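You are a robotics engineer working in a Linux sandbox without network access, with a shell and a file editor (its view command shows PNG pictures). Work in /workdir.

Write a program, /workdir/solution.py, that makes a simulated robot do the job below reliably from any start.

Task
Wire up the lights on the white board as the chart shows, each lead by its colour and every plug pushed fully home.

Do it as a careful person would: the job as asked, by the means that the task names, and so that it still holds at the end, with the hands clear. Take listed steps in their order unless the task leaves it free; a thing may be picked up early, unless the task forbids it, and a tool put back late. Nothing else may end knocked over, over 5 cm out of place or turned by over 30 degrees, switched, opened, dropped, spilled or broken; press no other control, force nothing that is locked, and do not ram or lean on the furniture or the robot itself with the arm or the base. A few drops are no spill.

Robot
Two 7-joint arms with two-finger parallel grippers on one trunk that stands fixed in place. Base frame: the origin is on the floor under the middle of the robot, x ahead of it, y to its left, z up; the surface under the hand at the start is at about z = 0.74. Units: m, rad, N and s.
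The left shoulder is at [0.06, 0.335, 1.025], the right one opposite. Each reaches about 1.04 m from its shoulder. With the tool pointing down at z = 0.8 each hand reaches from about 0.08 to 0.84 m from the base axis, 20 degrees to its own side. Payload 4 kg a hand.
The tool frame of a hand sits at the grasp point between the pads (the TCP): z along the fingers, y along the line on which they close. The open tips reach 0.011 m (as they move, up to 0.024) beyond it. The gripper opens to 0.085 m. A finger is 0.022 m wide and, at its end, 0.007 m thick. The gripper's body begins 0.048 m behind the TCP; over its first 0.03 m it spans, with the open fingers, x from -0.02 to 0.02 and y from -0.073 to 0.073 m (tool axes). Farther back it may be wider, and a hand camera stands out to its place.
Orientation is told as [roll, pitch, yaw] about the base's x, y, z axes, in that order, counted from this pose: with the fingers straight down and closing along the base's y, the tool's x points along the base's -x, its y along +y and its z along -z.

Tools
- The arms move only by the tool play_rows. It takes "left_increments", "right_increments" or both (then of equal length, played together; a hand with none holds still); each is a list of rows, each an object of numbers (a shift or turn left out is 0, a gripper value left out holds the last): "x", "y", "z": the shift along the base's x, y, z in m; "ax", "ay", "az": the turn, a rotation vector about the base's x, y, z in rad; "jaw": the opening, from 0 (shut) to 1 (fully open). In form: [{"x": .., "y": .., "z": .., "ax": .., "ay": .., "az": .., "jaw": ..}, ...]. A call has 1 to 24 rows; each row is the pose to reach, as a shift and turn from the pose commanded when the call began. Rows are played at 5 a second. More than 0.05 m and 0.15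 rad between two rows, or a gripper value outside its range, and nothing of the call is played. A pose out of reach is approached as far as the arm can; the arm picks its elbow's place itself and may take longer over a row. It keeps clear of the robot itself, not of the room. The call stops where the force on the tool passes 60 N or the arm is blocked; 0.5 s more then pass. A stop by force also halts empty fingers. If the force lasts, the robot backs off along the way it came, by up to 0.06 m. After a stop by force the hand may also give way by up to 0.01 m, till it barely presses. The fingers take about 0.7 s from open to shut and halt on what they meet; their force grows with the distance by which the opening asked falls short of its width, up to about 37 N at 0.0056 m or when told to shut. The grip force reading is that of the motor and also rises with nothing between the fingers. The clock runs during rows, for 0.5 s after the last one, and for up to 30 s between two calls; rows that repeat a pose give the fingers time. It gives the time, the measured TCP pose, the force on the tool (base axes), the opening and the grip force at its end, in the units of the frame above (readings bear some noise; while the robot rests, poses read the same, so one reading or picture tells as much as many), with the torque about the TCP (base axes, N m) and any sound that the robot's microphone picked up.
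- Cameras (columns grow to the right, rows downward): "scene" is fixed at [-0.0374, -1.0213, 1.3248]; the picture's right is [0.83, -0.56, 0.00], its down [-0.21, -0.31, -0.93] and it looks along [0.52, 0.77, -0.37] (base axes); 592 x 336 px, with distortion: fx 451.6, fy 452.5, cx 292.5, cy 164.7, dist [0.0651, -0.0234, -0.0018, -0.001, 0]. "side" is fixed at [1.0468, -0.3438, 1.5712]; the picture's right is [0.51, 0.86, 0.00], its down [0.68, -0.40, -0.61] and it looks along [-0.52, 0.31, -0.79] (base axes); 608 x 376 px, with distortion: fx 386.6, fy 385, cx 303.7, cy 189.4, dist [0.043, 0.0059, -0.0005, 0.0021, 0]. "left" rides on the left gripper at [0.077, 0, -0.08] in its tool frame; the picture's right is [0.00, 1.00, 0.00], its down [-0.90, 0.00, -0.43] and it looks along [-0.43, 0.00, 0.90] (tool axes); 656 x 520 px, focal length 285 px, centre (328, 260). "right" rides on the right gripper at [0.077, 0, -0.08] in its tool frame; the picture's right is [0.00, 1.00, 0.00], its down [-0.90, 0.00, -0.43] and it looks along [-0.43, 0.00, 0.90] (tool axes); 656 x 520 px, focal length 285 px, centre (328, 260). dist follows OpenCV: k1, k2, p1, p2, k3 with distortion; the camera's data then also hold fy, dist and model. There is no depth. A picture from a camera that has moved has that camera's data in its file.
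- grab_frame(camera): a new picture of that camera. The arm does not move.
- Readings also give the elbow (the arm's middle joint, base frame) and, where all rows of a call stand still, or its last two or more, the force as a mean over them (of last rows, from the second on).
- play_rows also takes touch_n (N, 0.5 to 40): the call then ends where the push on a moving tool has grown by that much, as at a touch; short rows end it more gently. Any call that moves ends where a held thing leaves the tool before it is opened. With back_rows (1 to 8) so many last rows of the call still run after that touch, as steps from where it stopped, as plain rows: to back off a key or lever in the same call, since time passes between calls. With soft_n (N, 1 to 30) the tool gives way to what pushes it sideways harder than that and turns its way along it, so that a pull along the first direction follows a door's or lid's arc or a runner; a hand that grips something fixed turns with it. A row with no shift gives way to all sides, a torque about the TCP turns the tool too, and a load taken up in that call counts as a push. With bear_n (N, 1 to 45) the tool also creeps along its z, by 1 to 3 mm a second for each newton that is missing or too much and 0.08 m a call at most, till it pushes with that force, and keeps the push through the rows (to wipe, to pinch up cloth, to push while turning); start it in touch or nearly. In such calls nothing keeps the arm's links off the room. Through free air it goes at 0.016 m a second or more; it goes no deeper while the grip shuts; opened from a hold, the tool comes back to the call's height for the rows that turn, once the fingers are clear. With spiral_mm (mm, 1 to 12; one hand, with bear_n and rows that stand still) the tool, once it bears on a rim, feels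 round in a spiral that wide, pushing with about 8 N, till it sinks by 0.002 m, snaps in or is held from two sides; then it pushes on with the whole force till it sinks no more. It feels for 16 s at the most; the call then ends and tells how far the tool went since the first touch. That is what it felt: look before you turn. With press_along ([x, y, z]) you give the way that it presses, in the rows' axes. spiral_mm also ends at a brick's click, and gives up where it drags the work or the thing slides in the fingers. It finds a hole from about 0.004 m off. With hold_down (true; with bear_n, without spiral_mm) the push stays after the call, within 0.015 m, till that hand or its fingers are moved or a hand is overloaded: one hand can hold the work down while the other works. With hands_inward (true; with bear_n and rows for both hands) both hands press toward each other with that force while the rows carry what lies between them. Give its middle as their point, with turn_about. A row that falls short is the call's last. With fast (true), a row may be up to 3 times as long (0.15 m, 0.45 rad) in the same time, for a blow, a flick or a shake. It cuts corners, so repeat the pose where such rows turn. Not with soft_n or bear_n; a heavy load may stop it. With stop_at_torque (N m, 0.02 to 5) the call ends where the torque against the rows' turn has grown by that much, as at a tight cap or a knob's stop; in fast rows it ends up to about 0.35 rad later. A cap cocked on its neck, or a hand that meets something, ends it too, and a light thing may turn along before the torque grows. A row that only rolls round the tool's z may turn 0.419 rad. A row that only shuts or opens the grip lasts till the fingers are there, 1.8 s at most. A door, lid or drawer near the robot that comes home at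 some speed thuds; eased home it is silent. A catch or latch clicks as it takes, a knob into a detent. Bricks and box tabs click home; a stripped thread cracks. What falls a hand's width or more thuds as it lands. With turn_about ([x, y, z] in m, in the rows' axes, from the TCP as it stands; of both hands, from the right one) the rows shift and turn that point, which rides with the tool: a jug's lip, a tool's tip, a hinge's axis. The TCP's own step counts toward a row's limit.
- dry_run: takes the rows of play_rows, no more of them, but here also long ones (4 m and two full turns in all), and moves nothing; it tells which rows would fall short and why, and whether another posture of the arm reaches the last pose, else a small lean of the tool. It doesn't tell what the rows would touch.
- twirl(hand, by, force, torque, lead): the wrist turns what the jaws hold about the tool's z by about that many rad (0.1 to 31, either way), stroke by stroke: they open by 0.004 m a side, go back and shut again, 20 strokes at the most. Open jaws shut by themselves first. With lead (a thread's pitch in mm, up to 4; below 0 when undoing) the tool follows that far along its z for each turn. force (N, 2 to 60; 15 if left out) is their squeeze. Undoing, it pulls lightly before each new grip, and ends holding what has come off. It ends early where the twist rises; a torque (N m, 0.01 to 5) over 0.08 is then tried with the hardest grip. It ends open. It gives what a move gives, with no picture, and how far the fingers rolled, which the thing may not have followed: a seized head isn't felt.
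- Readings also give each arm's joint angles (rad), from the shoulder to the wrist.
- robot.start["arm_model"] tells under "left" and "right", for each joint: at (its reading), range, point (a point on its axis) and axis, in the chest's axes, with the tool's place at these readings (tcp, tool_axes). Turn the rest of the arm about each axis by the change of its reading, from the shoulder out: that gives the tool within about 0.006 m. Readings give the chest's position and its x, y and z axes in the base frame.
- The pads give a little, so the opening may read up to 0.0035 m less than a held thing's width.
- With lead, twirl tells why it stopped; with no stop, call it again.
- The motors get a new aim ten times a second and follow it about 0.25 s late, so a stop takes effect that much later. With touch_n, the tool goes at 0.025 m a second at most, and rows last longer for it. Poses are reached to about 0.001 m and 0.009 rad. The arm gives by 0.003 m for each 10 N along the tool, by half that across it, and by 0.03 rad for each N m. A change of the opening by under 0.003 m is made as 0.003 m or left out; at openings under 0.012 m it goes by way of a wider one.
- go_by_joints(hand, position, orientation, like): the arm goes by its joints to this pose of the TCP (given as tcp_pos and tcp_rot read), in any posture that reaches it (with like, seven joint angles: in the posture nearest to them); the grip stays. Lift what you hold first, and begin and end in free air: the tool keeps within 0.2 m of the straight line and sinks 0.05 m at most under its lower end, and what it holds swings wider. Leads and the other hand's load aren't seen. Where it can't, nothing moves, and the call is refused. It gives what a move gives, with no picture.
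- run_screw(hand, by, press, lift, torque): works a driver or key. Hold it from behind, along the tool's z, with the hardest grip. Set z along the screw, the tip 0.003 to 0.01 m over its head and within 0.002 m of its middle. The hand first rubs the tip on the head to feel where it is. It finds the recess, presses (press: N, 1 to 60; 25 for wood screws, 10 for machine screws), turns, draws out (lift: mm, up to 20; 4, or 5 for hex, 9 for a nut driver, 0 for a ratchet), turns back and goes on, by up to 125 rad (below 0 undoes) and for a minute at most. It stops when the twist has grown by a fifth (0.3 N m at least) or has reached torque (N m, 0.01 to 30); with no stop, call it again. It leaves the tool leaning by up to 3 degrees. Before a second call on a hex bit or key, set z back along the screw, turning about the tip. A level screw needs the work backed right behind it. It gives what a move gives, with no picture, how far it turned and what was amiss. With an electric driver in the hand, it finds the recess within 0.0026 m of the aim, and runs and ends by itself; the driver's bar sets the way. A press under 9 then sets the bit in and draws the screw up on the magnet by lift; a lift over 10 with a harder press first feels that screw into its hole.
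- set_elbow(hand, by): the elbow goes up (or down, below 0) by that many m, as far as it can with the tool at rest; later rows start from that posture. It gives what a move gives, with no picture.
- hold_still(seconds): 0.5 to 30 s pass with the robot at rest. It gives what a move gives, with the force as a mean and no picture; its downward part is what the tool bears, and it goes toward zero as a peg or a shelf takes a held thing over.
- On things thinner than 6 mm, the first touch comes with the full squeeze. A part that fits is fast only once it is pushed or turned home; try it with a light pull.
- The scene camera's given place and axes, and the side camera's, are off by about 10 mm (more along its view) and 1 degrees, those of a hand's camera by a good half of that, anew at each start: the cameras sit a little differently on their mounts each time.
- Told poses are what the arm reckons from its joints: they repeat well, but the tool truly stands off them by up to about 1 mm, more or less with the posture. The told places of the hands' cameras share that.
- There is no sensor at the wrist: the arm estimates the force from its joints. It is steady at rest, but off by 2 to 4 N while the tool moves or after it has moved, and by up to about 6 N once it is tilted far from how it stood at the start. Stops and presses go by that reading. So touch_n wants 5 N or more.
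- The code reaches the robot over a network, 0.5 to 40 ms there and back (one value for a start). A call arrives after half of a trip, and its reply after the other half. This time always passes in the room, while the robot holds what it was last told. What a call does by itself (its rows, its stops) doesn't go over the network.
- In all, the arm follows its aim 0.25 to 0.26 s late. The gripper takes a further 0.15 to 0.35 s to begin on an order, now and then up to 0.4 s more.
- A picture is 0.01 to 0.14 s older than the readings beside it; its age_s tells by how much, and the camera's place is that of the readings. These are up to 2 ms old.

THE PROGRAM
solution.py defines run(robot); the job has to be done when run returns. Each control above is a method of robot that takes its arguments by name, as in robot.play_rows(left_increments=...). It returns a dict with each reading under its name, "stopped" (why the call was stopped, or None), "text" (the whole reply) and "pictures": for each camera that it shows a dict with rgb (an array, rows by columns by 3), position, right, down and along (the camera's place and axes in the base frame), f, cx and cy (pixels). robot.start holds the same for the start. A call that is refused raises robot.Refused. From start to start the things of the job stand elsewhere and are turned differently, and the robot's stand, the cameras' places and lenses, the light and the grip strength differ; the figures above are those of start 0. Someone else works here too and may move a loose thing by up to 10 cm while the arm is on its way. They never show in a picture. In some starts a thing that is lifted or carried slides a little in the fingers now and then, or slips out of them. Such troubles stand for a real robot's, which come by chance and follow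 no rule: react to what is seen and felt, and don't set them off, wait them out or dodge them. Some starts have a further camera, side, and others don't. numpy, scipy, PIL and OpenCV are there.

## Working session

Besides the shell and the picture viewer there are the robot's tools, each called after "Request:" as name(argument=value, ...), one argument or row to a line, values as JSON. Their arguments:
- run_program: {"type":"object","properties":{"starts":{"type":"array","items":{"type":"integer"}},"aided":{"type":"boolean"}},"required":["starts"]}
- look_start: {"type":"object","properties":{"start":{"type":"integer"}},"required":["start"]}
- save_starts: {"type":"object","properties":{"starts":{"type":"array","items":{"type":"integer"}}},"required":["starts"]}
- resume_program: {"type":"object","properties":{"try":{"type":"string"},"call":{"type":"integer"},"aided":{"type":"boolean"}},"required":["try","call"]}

Start 0 reads:
clock: 0.0
left_tcp_pos: [0.4333, 0.153, 1.0901]
left_tcp_rot: [0.0, 0.0, 0.0]
left_contact_force: [0.0, 0.0, 0.0]
left_ft_torque: [0.0, 0.0, 0.0]
left_width: 0.0851
left_gripper_force: 0.1
left_joint angles: [0.059, 0.284, -0.522, 1.422, 0.141, 1.471, 2.562]
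left_elbow: [0.1749, 0.329, 1.43]
right_tcp_pos: [0.4671, -0.2785, 1.014]
right_tcp_rot: [0.0, -0.002, 0.0]
right_contact_force: [0.0, 0.0, 0.0]
right_ft_torque: [0.0, 0.0, 0.0]
right_width: 0.0851
right_gripper_force: 0.1
right_joint angles: [-0.681, 0.599, -1.318, 1.616, 0.588, 1.391, 2.436]
right_elbow: [0.2339, -0.4841, 1.3759]
chest position: [0.0001, -0.0001, 1.0248]
chest axes: [[1.0, 0.0004, 0.0], [-0.0004, 1.0, 0.0], [0.0, 0.0, 1.0]]
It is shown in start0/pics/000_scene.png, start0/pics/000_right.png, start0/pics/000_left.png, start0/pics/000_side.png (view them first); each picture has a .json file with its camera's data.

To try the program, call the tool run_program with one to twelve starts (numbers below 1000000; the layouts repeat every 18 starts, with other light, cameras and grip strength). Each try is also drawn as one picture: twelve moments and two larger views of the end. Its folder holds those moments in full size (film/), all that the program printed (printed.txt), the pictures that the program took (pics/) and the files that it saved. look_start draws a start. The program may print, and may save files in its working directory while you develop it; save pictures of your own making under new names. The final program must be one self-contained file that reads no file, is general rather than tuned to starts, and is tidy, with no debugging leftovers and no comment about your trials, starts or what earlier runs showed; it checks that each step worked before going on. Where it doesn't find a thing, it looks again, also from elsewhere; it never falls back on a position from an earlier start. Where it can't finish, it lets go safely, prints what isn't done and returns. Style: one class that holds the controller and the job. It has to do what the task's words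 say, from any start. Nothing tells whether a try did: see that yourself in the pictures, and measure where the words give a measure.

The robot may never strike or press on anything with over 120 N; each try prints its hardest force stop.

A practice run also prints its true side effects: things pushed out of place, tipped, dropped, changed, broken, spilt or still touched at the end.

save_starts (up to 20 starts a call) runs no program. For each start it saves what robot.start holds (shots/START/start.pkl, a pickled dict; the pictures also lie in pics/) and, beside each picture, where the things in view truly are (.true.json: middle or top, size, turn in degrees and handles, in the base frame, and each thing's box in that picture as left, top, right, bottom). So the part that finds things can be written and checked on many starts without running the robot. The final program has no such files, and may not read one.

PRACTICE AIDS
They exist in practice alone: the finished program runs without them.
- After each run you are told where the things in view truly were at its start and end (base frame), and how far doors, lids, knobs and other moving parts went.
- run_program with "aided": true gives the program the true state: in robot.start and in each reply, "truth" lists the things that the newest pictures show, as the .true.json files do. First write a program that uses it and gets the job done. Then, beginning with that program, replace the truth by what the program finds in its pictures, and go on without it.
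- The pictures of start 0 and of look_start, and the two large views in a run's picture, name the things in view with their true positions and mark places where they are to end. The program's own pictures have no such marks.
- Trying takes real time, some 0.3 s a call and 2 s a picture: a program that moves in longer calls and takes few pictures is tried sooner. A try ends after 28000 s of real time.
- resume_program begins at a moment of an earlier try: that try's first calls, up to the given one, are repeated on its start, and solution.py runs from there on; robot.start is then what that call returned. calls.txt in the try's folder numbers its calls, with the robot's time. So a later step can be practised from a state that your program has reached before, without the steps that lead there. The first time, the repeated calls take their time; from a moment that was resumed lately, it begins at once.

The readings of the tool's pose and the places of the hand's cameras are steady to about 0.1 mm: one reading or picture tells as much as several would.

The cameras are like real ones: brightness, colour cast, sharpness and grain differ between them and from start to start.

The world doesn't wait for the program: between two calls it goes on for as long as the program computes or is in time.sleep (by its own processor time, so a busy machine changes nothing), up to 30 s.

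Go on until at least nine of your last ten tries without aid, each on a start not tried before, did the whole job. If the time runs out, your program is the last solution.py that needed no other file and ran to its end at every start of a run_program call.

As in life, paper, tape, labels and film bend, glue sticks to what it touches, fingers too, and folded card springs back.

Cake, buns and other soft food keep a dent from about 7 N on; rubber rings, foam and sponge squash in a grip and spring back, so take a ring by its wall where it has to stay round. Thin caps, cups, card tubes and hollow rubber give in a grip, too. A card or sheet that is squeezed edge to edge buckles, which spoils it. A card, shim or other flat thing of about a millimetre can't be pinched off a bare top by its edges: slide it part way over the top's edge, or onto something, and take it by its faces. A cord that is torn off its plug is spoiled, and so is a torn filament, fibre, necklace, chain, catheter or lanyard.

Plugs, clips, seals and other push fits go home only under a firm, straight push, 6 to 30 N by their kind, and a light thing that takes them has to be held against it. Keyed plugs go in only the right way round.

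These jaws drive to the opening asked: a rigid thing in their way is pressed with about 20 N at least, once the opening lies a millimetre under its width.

```bash
cd /workdir; ls -laR . | head -60; cat start0/pics/*.json; nproc; free -g; python3 -c "import cv2, scipy, numpy; print(cv2.__version__, scipy.__version__, numpy.__version__)"
```

```text
.:
total 16
drwxr-xr-x  4 agent agent 4096 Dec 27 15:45 .
drwxr-xr-x 22 root  root  4096 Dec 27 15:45 ..
drwxr-xr-x  2 agent agent 4096 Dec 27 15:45 pics
drwxr-xr-x  3 agent agent 4096 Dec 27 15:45 start0

./pics:
total 8
drwxr-xr-x 2 agent agent 4096 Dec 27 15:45 .
drwxr-xr-x 4 agent agent 4096 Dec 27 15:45 ..

./start0:
total 12
drwxr-xr-x 3 agent agent 4096 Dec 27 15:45 .
drwxr-xr-x 4 agent agent 4096 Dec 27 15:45 ..
drwxr-xr-x 2 agent agent 4096 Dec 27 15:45 pics

./start0/pics:
total 1524
drwxr-xr-x 2 agent agent   4096 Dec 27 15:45 .
drwxr-xr-x 3 agent agent   4096 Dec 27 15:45 ..
-rw-r--r-- 1 agent agent    194 Jan  1  1970 000_left.json
-rw-r--r-- 1 agent agent 375203 Jan  1  1970 000_left.png
-rw-r--r-- 1 agent agent    196 Jan  1  1970 000_right.json
-rw-r--r-- 1 agent agent 475589 Jan  1  1970 000_right.png
-rw-r--r-- 1 agent agent    279 Jan  1  1970 000_scene.json
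-rw-r--r-- 1 agent agent 303808 Jan  1  1970 000_scene.png
-rw-r--r-- 1 agent agent    275 Jan  1  1970 000_side.json
-rw-r--r-- 1 agent agent 370089 Jan  1  1970 000_side.png
{"position": [0.3566, 0.1527, 1.169], "right": [0.0001, 1.0, -0.0002], "down": [0.903, -0.0001, 0.4296], "along": [0.4296, -0.0002, -0.903], "f": 285.3, "cx": 328.0, "cy": 260.0, "age_s": 0.032}{"position": [0.3892, -0.2775, 1.0941], "right": [0.0008, 1.0, 0.0005], "down": [0.9024, -0.0009, 0.4309], "along": [0.4309, 0.0001, -0.9024], "f": 285.3, "cx": 328.0, "cy": 260.0, "age_s": 0.027}{"position": [-0.0374, -1.0213, 1.3248], "right": [0.8284, -0.5601, 0.0], "down": [-0.2078, -0.3073, -0.9287], "along": [0.5201, 0.7693, -0.3709], "f": 451.6, "cx": 292.5, "cy": 164.7, "fy": 452.5, "dist": [0.0651, -0.0234, -0.0018, -0.001, 0], "model": "radial", "age_s": 0.018}{"position": [1.0468, -0.3438, 1.5712], "right": [0.5095, 0.8605, 0.0], "down": [0.6836, -0.4047, -0.6074], "along": [-0.5227, 0.3095, -0.7944], "f": 386.6, "cx": 303.7, "cy": 189.4, "fy": 385.0, "dist": [0.043, 0.0059, -0.0005, 0.0021, 0], "model": "radial", "age_s": 0.022}2
               total        used        free      shared  buff/cache   available
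Mem:               3           0           3           0           0           3
Swap:              0           0           0
4.12.0 1.16.1 2.3.5
```

View /workdir/start0/pics/000_scene.png

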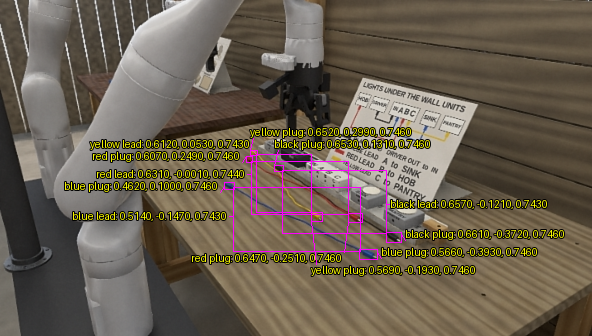

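View /workdir/start0/pics/000_right.png

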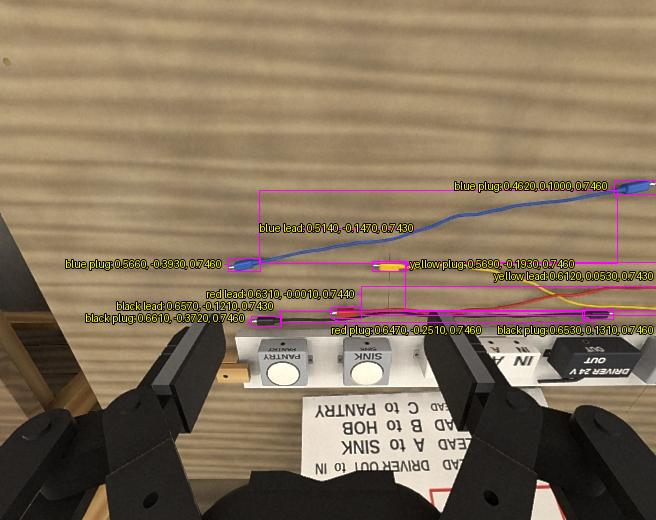

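View /workdir/start0/pics/000_left.png

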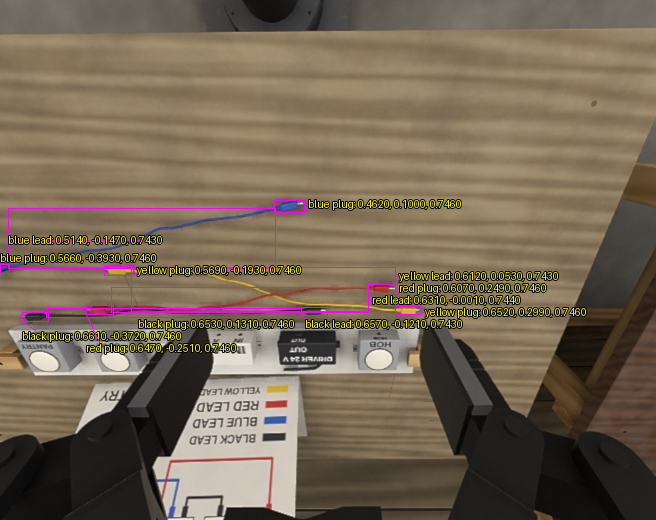

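View /workdir/start0/pics/000_side.png

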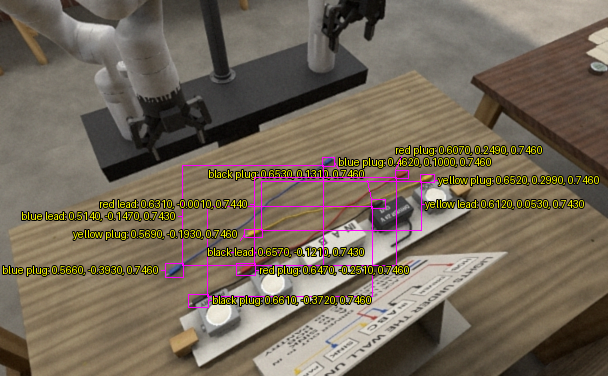

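Request:
save_starts(
  starts=[0,1,2,3,4,5,6,7,8,9,10,11,12,13,14,15,16,17],
)

```text
shots/0: start.pkl, pics/000_scene.true.json, pics/000_right.true.json, pics/000_left.true.json, pics/000_side.true.json
shots/1: start.pkl, pics/000_scene.true.json, pics/000_right.true.json, pics/000_left.true.json, pics/000_side.true.json
shots/2: start.pkl, pics/000_scene.true.json, pics/000_right.true.json, pics/000_left.true.json, pics/000_side.true.json
shots/3: start.pkl, pics/000_scene.true.json, pics/000_right.true.json, pics/000_left.true.json, pics/000_side.true.json
shots/4: start.pkl, pics/000_scene.true.json, pics/000_right.true.json, pics/000_left.true.json, pics/000_side.true.json
shots/5: start.pkl, pics/000_scene.true.json, pics/000_right.true.json, pics/000_left.true.json, pics/000_side.true.json
shots/6: start.pkl, pics/000_scene.true.json, pics/000_right.true.json, pics/000_left.true.json, pics/000_side.true.json
shots/7: start.pkl, pics/000_scene.true.json, pics/000_right.true.json, pics/000_left.true.json, pics/000_side.true.json
shots/8: start.pkl, pics/000_scene.true.json, pics/000_right.true.json, pics/000_left.true.json, pics/000_side.true.json
shots/9: start.pkl, pics/000_scene.true.json, pics/000_right.true.json, pics/000_left.true.json, pics/000_side.true.json
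shots/10: start.pkl, pics/000_scene.true.json, pics/000_right.true.json, pics/000_left.true.json, pics/000_side.true.json
shots/11: start.pkl, pics/000_scene.true.json, pics/000_right.true.json, pics/000_left.true.json, pics/000_side.true.json
shots/12: start.pkl, pics/000_scene.true.json, pics/000_right.true.json, pics/000_left.true.json, pics/000_side.true.json
shots/13: start.pkl, pics/000_scene.true.json, pics/000_right.true.json, pics/000_left.true.json, pics/000_side.true.json
shots/14: start.pkl, pics/000_scene.true.json, pics/000_right.true.json, pics/000_left.true.json, pics/000_side.true.json
shots/15: start.pkl, pics/000_scene.true.json, pics/000_right.true.json, pics/000_left.true.json, pics/000_side.true.json
shots/16: start.pkl, pics/000_scene.true.json, pics/000_right.true.json, pics/000_left.true.json, pics/000_side.true.json
shots/17: start.pkl, pics/000_scene.true.json, pics/000_right.true.json, pics/000_left.true.json, pics/000_side.true.json
```

```bash
cd /workdir; ls shots/0 shots/0/pics; cat shots/0/pics/000_right.true.json; echo; python3 -c "
import pickle
d=pickle.load(open('shots/0/start.pkl','rb'))
for k,v in d.items():
    if k=='pictures':
        for c,p in v.items(): print(c,{a:(b.shape if a=='rgb' else b) for a,b in p.items()})
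    else: print(k,':',v)
"; pip list 2>/dev/null; fc-list | head
```

```text
shots/0:
pics
start.pkl

shots/0/pics:
000_left.json
000_left.png
000_left.true.json
000_right.json
000_right.png
000_right.true.json
000_scene.json
000_scene.png
000_scene.true.json
000_side.json
000_side.png
000_side.true.json
{"time_s": 0.0, "things": [{"name": "black lead", "centre": [0.657, -0.121, 0.743], "corners": [[0.653, 0.11, 0.746], [0.661, -0.352, 0.746], [0.661, -0.352, 0.746], [0.653, 0.11, 0.746]], "top_z": 0.746, "box": [280, 311, 584, 322]}, {"name": "black plug", "centre": [0.653, 0.131, 0.746], "size": [0.012, 0.012, 0.046], "yaw": 40.0, "tilt": 90, "foot_top_z": [0.74, 0.752], "box": [582, 309, 613, 319]}, {"name": "black plug", "centre": [0.661, -0.372, 0.746], "size": [0.012, 0.012, 0.046], "yaw": -162.0, "tilt": 90, "foot_top_z": [0.74, 0.752], "box": [251, 316, 281, 326]}, {"name": "blue lead", "centre": [0.514, -0.147, 0.743], "corners": [[0.467, 0.079, 0.746], [0.561, -0.373, 0.746], [0.561, -0.373, 0.746], [0.467, 0.079, 0.746]], "top_z": 0.746, "box": [259, 190, 617, 263]}, {"name": "blue plug", "centre": [0.462, 0.1, 0.746], "size": [0.012, 0.012, 0.046], "yaw": -119.0, "tilt": 90, "foot_top_z": [0.74, 0.752], "box": [614, 180, 656, 194]}, {"name": "blue plug", "centre": [0.566, -0.393, 0.746], "size": [0.012, 0.012, 0.046], "yaw": -125.0, "tilt": 90, "foot_top_z": [0.74, 0.752], "box": [228, 258, 260, 271]}, {"name": "red lead", "centre": [0.631, -0.001, 0.744], "corners": [[0.607, 0.228, 0.746], [0.646, -0.23, 0.746], [0.646, -0.23, 0.746], [0.607, 0.228, 0.746]], "top_z": 0.746, "box": [361, 286, 656, 315]}, {"name": "red plug", "centre": [0.607, 0.249, 0.746], "size": [0.012, 0.012, 0.046], "yaw": 170.0, "tilt": 90, "foot_top_z": [0.74, 0.752]}, {"name": "red plug",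 "centre": [0.647, -0.251, 0.746], "size": [0.012, 0.012, 0.046], "yaw": -14.0, "tilt": 90, "foot_top_z": [0.74, 0.752], "box": [331, 307, 361, 318]}, {"name": "yellow lead", "centre": [0.612, 0.053, 0.743], "corners": [[0.57, -0.172, 0.746], [0.57, -0.172, 0.746], [0.651, 0.278, 0.746], [0.651, 0.278, 0.746]], "top_z": 0.746, "box": [405, 262, 656, 310]}, {"name": "yellow plug", "centre": [0.652, 0.299, 0.746], "size": [0.012, 0.012, 0.046], "yaw": -131.0, "tilt": 90, "foot_top_z": [0.74, 0.752]}, {"name": "yellow plug", "centre": [0.569, -0.193, 0.746], "size": [0.012, 0.012, 0.046], "yaw": -94.0, "tilt": 90, "foot_top_z": [0.74, 0.752], "box": [372, 261, 406, 271]}]}
stopped : None
text : clock: 0.0
left_tcp_pos: [0.4333, 0.153, 1.0901]
left_tcp_rot: [0.0, 0.0, 0.0]
left_contact_force: [0.0, 0.0, 0.0]
left_ft_torque: [0.0, 0.0, 0.0]
left_width: 0.0851
left_gripper_force: 0.1
left_joint angles: [0.059, 0.284, -0.522, 1.422, 0.141, 1.471, 2.562]
left_elbow: [0.1749, 0.329, 1.43]
right_tcp_pos: [0.4671, -0.2785, 1.014]
right_tcp_rot: [0.0, -0.002, 0.0]
right_contact_force: [0.0, 0.0, 0.0]
right_ft_torque: [0.0, 0.0, 0.0]
right_width: 0.0851
right_gripper_force: 0.1
right_joint angles: [-0.681, 0.599, -1.318, 1.616, 0.588, 1.391, 2.436]
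right_elbow: [0.2339, -0.4841, 1.3759]
chest position: [0.0001, -0.0001, 1.0248]
chest axes: [[1.0, 0.0004, 0.0], [-0.0004, 1.0, 0.0], [0.0, 0.0, 1.0]]
clock : 0.0
left_tcp_pos : [0.4333, 0.153, 1.0901]
left_tcp_rot : [0.0, 0.0, 0.0]
left_contact_force : [0.0, 0.0, 0.0]
left_ft_torque : [0.0, 0.0, 0.0]
left_width : 0.0851
left_gripper_force : 0.1
left_joint angles : [0.059, 0.284, -0.522, 1.422, 0.141, 1.471, 2.562]
left_elbow : [0.1749, 0.329, 1.43]
right_tcp_pos : [0.4671, -0.2785, 1.014]
right_tcp_rot : [0.0, -0.002, 0.0]
right_contact_force : [0.0, 0.0, 0.0]
right_ft_torque : [0.0, 0.0, 0.0]
right_width : 0.0851
right_gripper_force : 0.1
right_joint angles : [-0.681, 0.599, -1.318, 1.616, 0.588, 1.391, 2.436]
right_elbow : [0.2339, -0.4841, 1.3759]
chest position : [0.0001, -0.0001, 1.0248]
chest axes : [[1.0, 0.0004, 0.0], [-0.0004, 1.0, 0.0], [0.0, 0.0, 1.0]]
scene {'position': array([-0.0374, -1.0213,  1.3248]), 'right': array([ 0.8284, -0.5601,  0.    ]), 'down': array([-0.2078, -0.3073, -0.9287]), 'along': array([ 0.5201,  0.7693, -0.3709]), 'f': 451.6, 'cx': 292.5, 'cy': 164.7, 'fy': 452.5, 'dist': array([ 0.0651, -0.0234, -0.0018, -0.001 ,  0.    ]), 'model': 'radial', 'age_s': 0.018, 'rgb': (336, 592, 3)}
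right {'position': array([ 0.3892, -0.2775,  1.0941]), 'right': array([8.e-04, 1.e+00, 5.e-04]), 'down': array([ 9.024e-01, -9.000e-04,  4.309e-01]), 'along': array([ 4.309e-01,  1.000e-04, -9.024e-01]), 'f': 285.3, 'cx': 328.0, 'cy': 260.0, 'age_s': 0.027, 'rgb': (520, 656, 3)}
left {'position': array([0.3566, 0.1527, 1.169 ]), 'right': array([ 1.e-04,  1.e+00, -2.e-04]), 'down': array([ 9.030e-01, -1.000e-04,  4.296e-01]), 'along': array([ 4.296e-01, -2.000e-04, -9.030e-01]), 'f': 285.3, 'cx': 328.0, 'cy': 260.0, 'age_s': 0.032, 'rgb': (520, 656, 3)}
side {'position': array([ 1.0468, -0.3438,  1.5712]), 'right': array([0.5095, 0.8605, 0.    ]), 'down': array([ 0.6836, -0.4047, -0.6074]), 'along': array([-0.5227,  0.3095, -0.7944]), 'f': 386.6, 'cx': 303.7, 'cy': 189.4, 'fy': 385.0, 'dist': array([ 0.043 ,  0.0059, -0.0005,  0.0021,  0.    ]), 'model': 'radial', 'age_s': 0.022, 'rgb': (376, 608, 3)}
arm_model : {'left': {'at': [0.05934, 0.28466, -0.52255, 1.42244, 0.1412, 1.47184, 2.56267], 'range': [[-3.05433, 3.05433], [-2.19911, 2.19911], [-3.05433, 3.05433], [0.03491, 2.53073], [-3.05433, 3.05433], [-2.04204, 2.04204], [-3.05433, 3.05433]], 'point': [[0.06, 0.33, -0.1284], [0.0603, 0.3354, 0.0], [0.1197, 0.3382, 0.2019], [0.1753, 0.3294, 0.4047], [0.3456, 0.2106, 0.385], [0.4337, 0.1529, 0.3746], [0.4336, 0.1527, 0.2071]], 'axis': [[0.0, 0.0, -1.0], [0.0593, 0.9982, 0.0], [0.2803, -0.0167, 0.9598], [0.5296, 0.8366, -0.1402], [0.8332, -0.5441, -0.0988], [0.5467, 0.8373, -0.0001], [-0.0001, -0.0001, -1.0]], 'slides': [False, False, False, False, False, False, False], 'tcp': [0.4336, 0.1527, 0.0651], 'tool_axes': [[-1.0, -0.0004, 0.0001], [-0.0004, 1.0, -0.0001], [-0.0001, -0.0001, -1.0]]}, 'right': {'at': [-0.68085, 0.59882, -1.31807, 1.6153, 0.58835, 1.39103, 2.43648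], 'range': [[-3.05433, 3.05433], [-2.19911, 2.19911], [-3.05433, 3.05433], [0.03491, 2.53073], [-3.05433, 3.05433], [-2.04204, 2.04204], [-3.05433, 3.05433]], 'point': [[0.06, -0.33, -0.1284], [0.0566, -0.3342, 0.0], [0.1448, -0.4138, 0.1738], [0.2339, -0.484, 0.351], [0.3872, -0.3466, 0.3175], [0.4665, -0.279, 0.2987], [0.4666, -0.2788, 0.1312]], 'axis': [[0.0, 0.0, 1.0], [0.6294, 0.7771, 0.0], [-0.438, 0.3548, -0.826], [-0.4641, 0.6977, 0.5458], [-0.7497, -0.6375, 0.1776], [-0.6479, 0.7617, -0.0006], [-0.0013, -0.0004, 1.0]], 'slides': [False, False, False, False, False, False, False], 'tcp': [0.4668, -0.2787, -0.0108], 'tool_axes': [[-1.0, 0.0003, -0.0013], [0.0003, 1.0, 0.0004], [0.0013, 0.0004, -1.0]]}}bash: fc-list: command not found
```

```bash
cd /workdir; mkdir -p v; python3 -c "
import cv2,numpy as np
for cam,n in (('scene',3),('left',3),('right',3),('side',3)):
  for half in (0,1):
    ims=[]
    for s in range(half*9,half*9+9):
        im=cv2.imread(f'shots/{s}/pics/000_{cam}.png')
        if im is None: im=np.zeros((376,608,3),np.uint8)
        if cam in('scene','side'): im=cv2.resize(im,(620,370))
        im=im.copy()
        cv2.putText(im,str(s),(5,25),0,0.9,(0,0,255),2)
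        ims.append(im)
    cv2.imwrite(f'v/{cam}{half}.png',np.vstack([np.hstack(ims[i*3:i*3+3]) for i in range(3)]))
"
```

```text
(no output)
```

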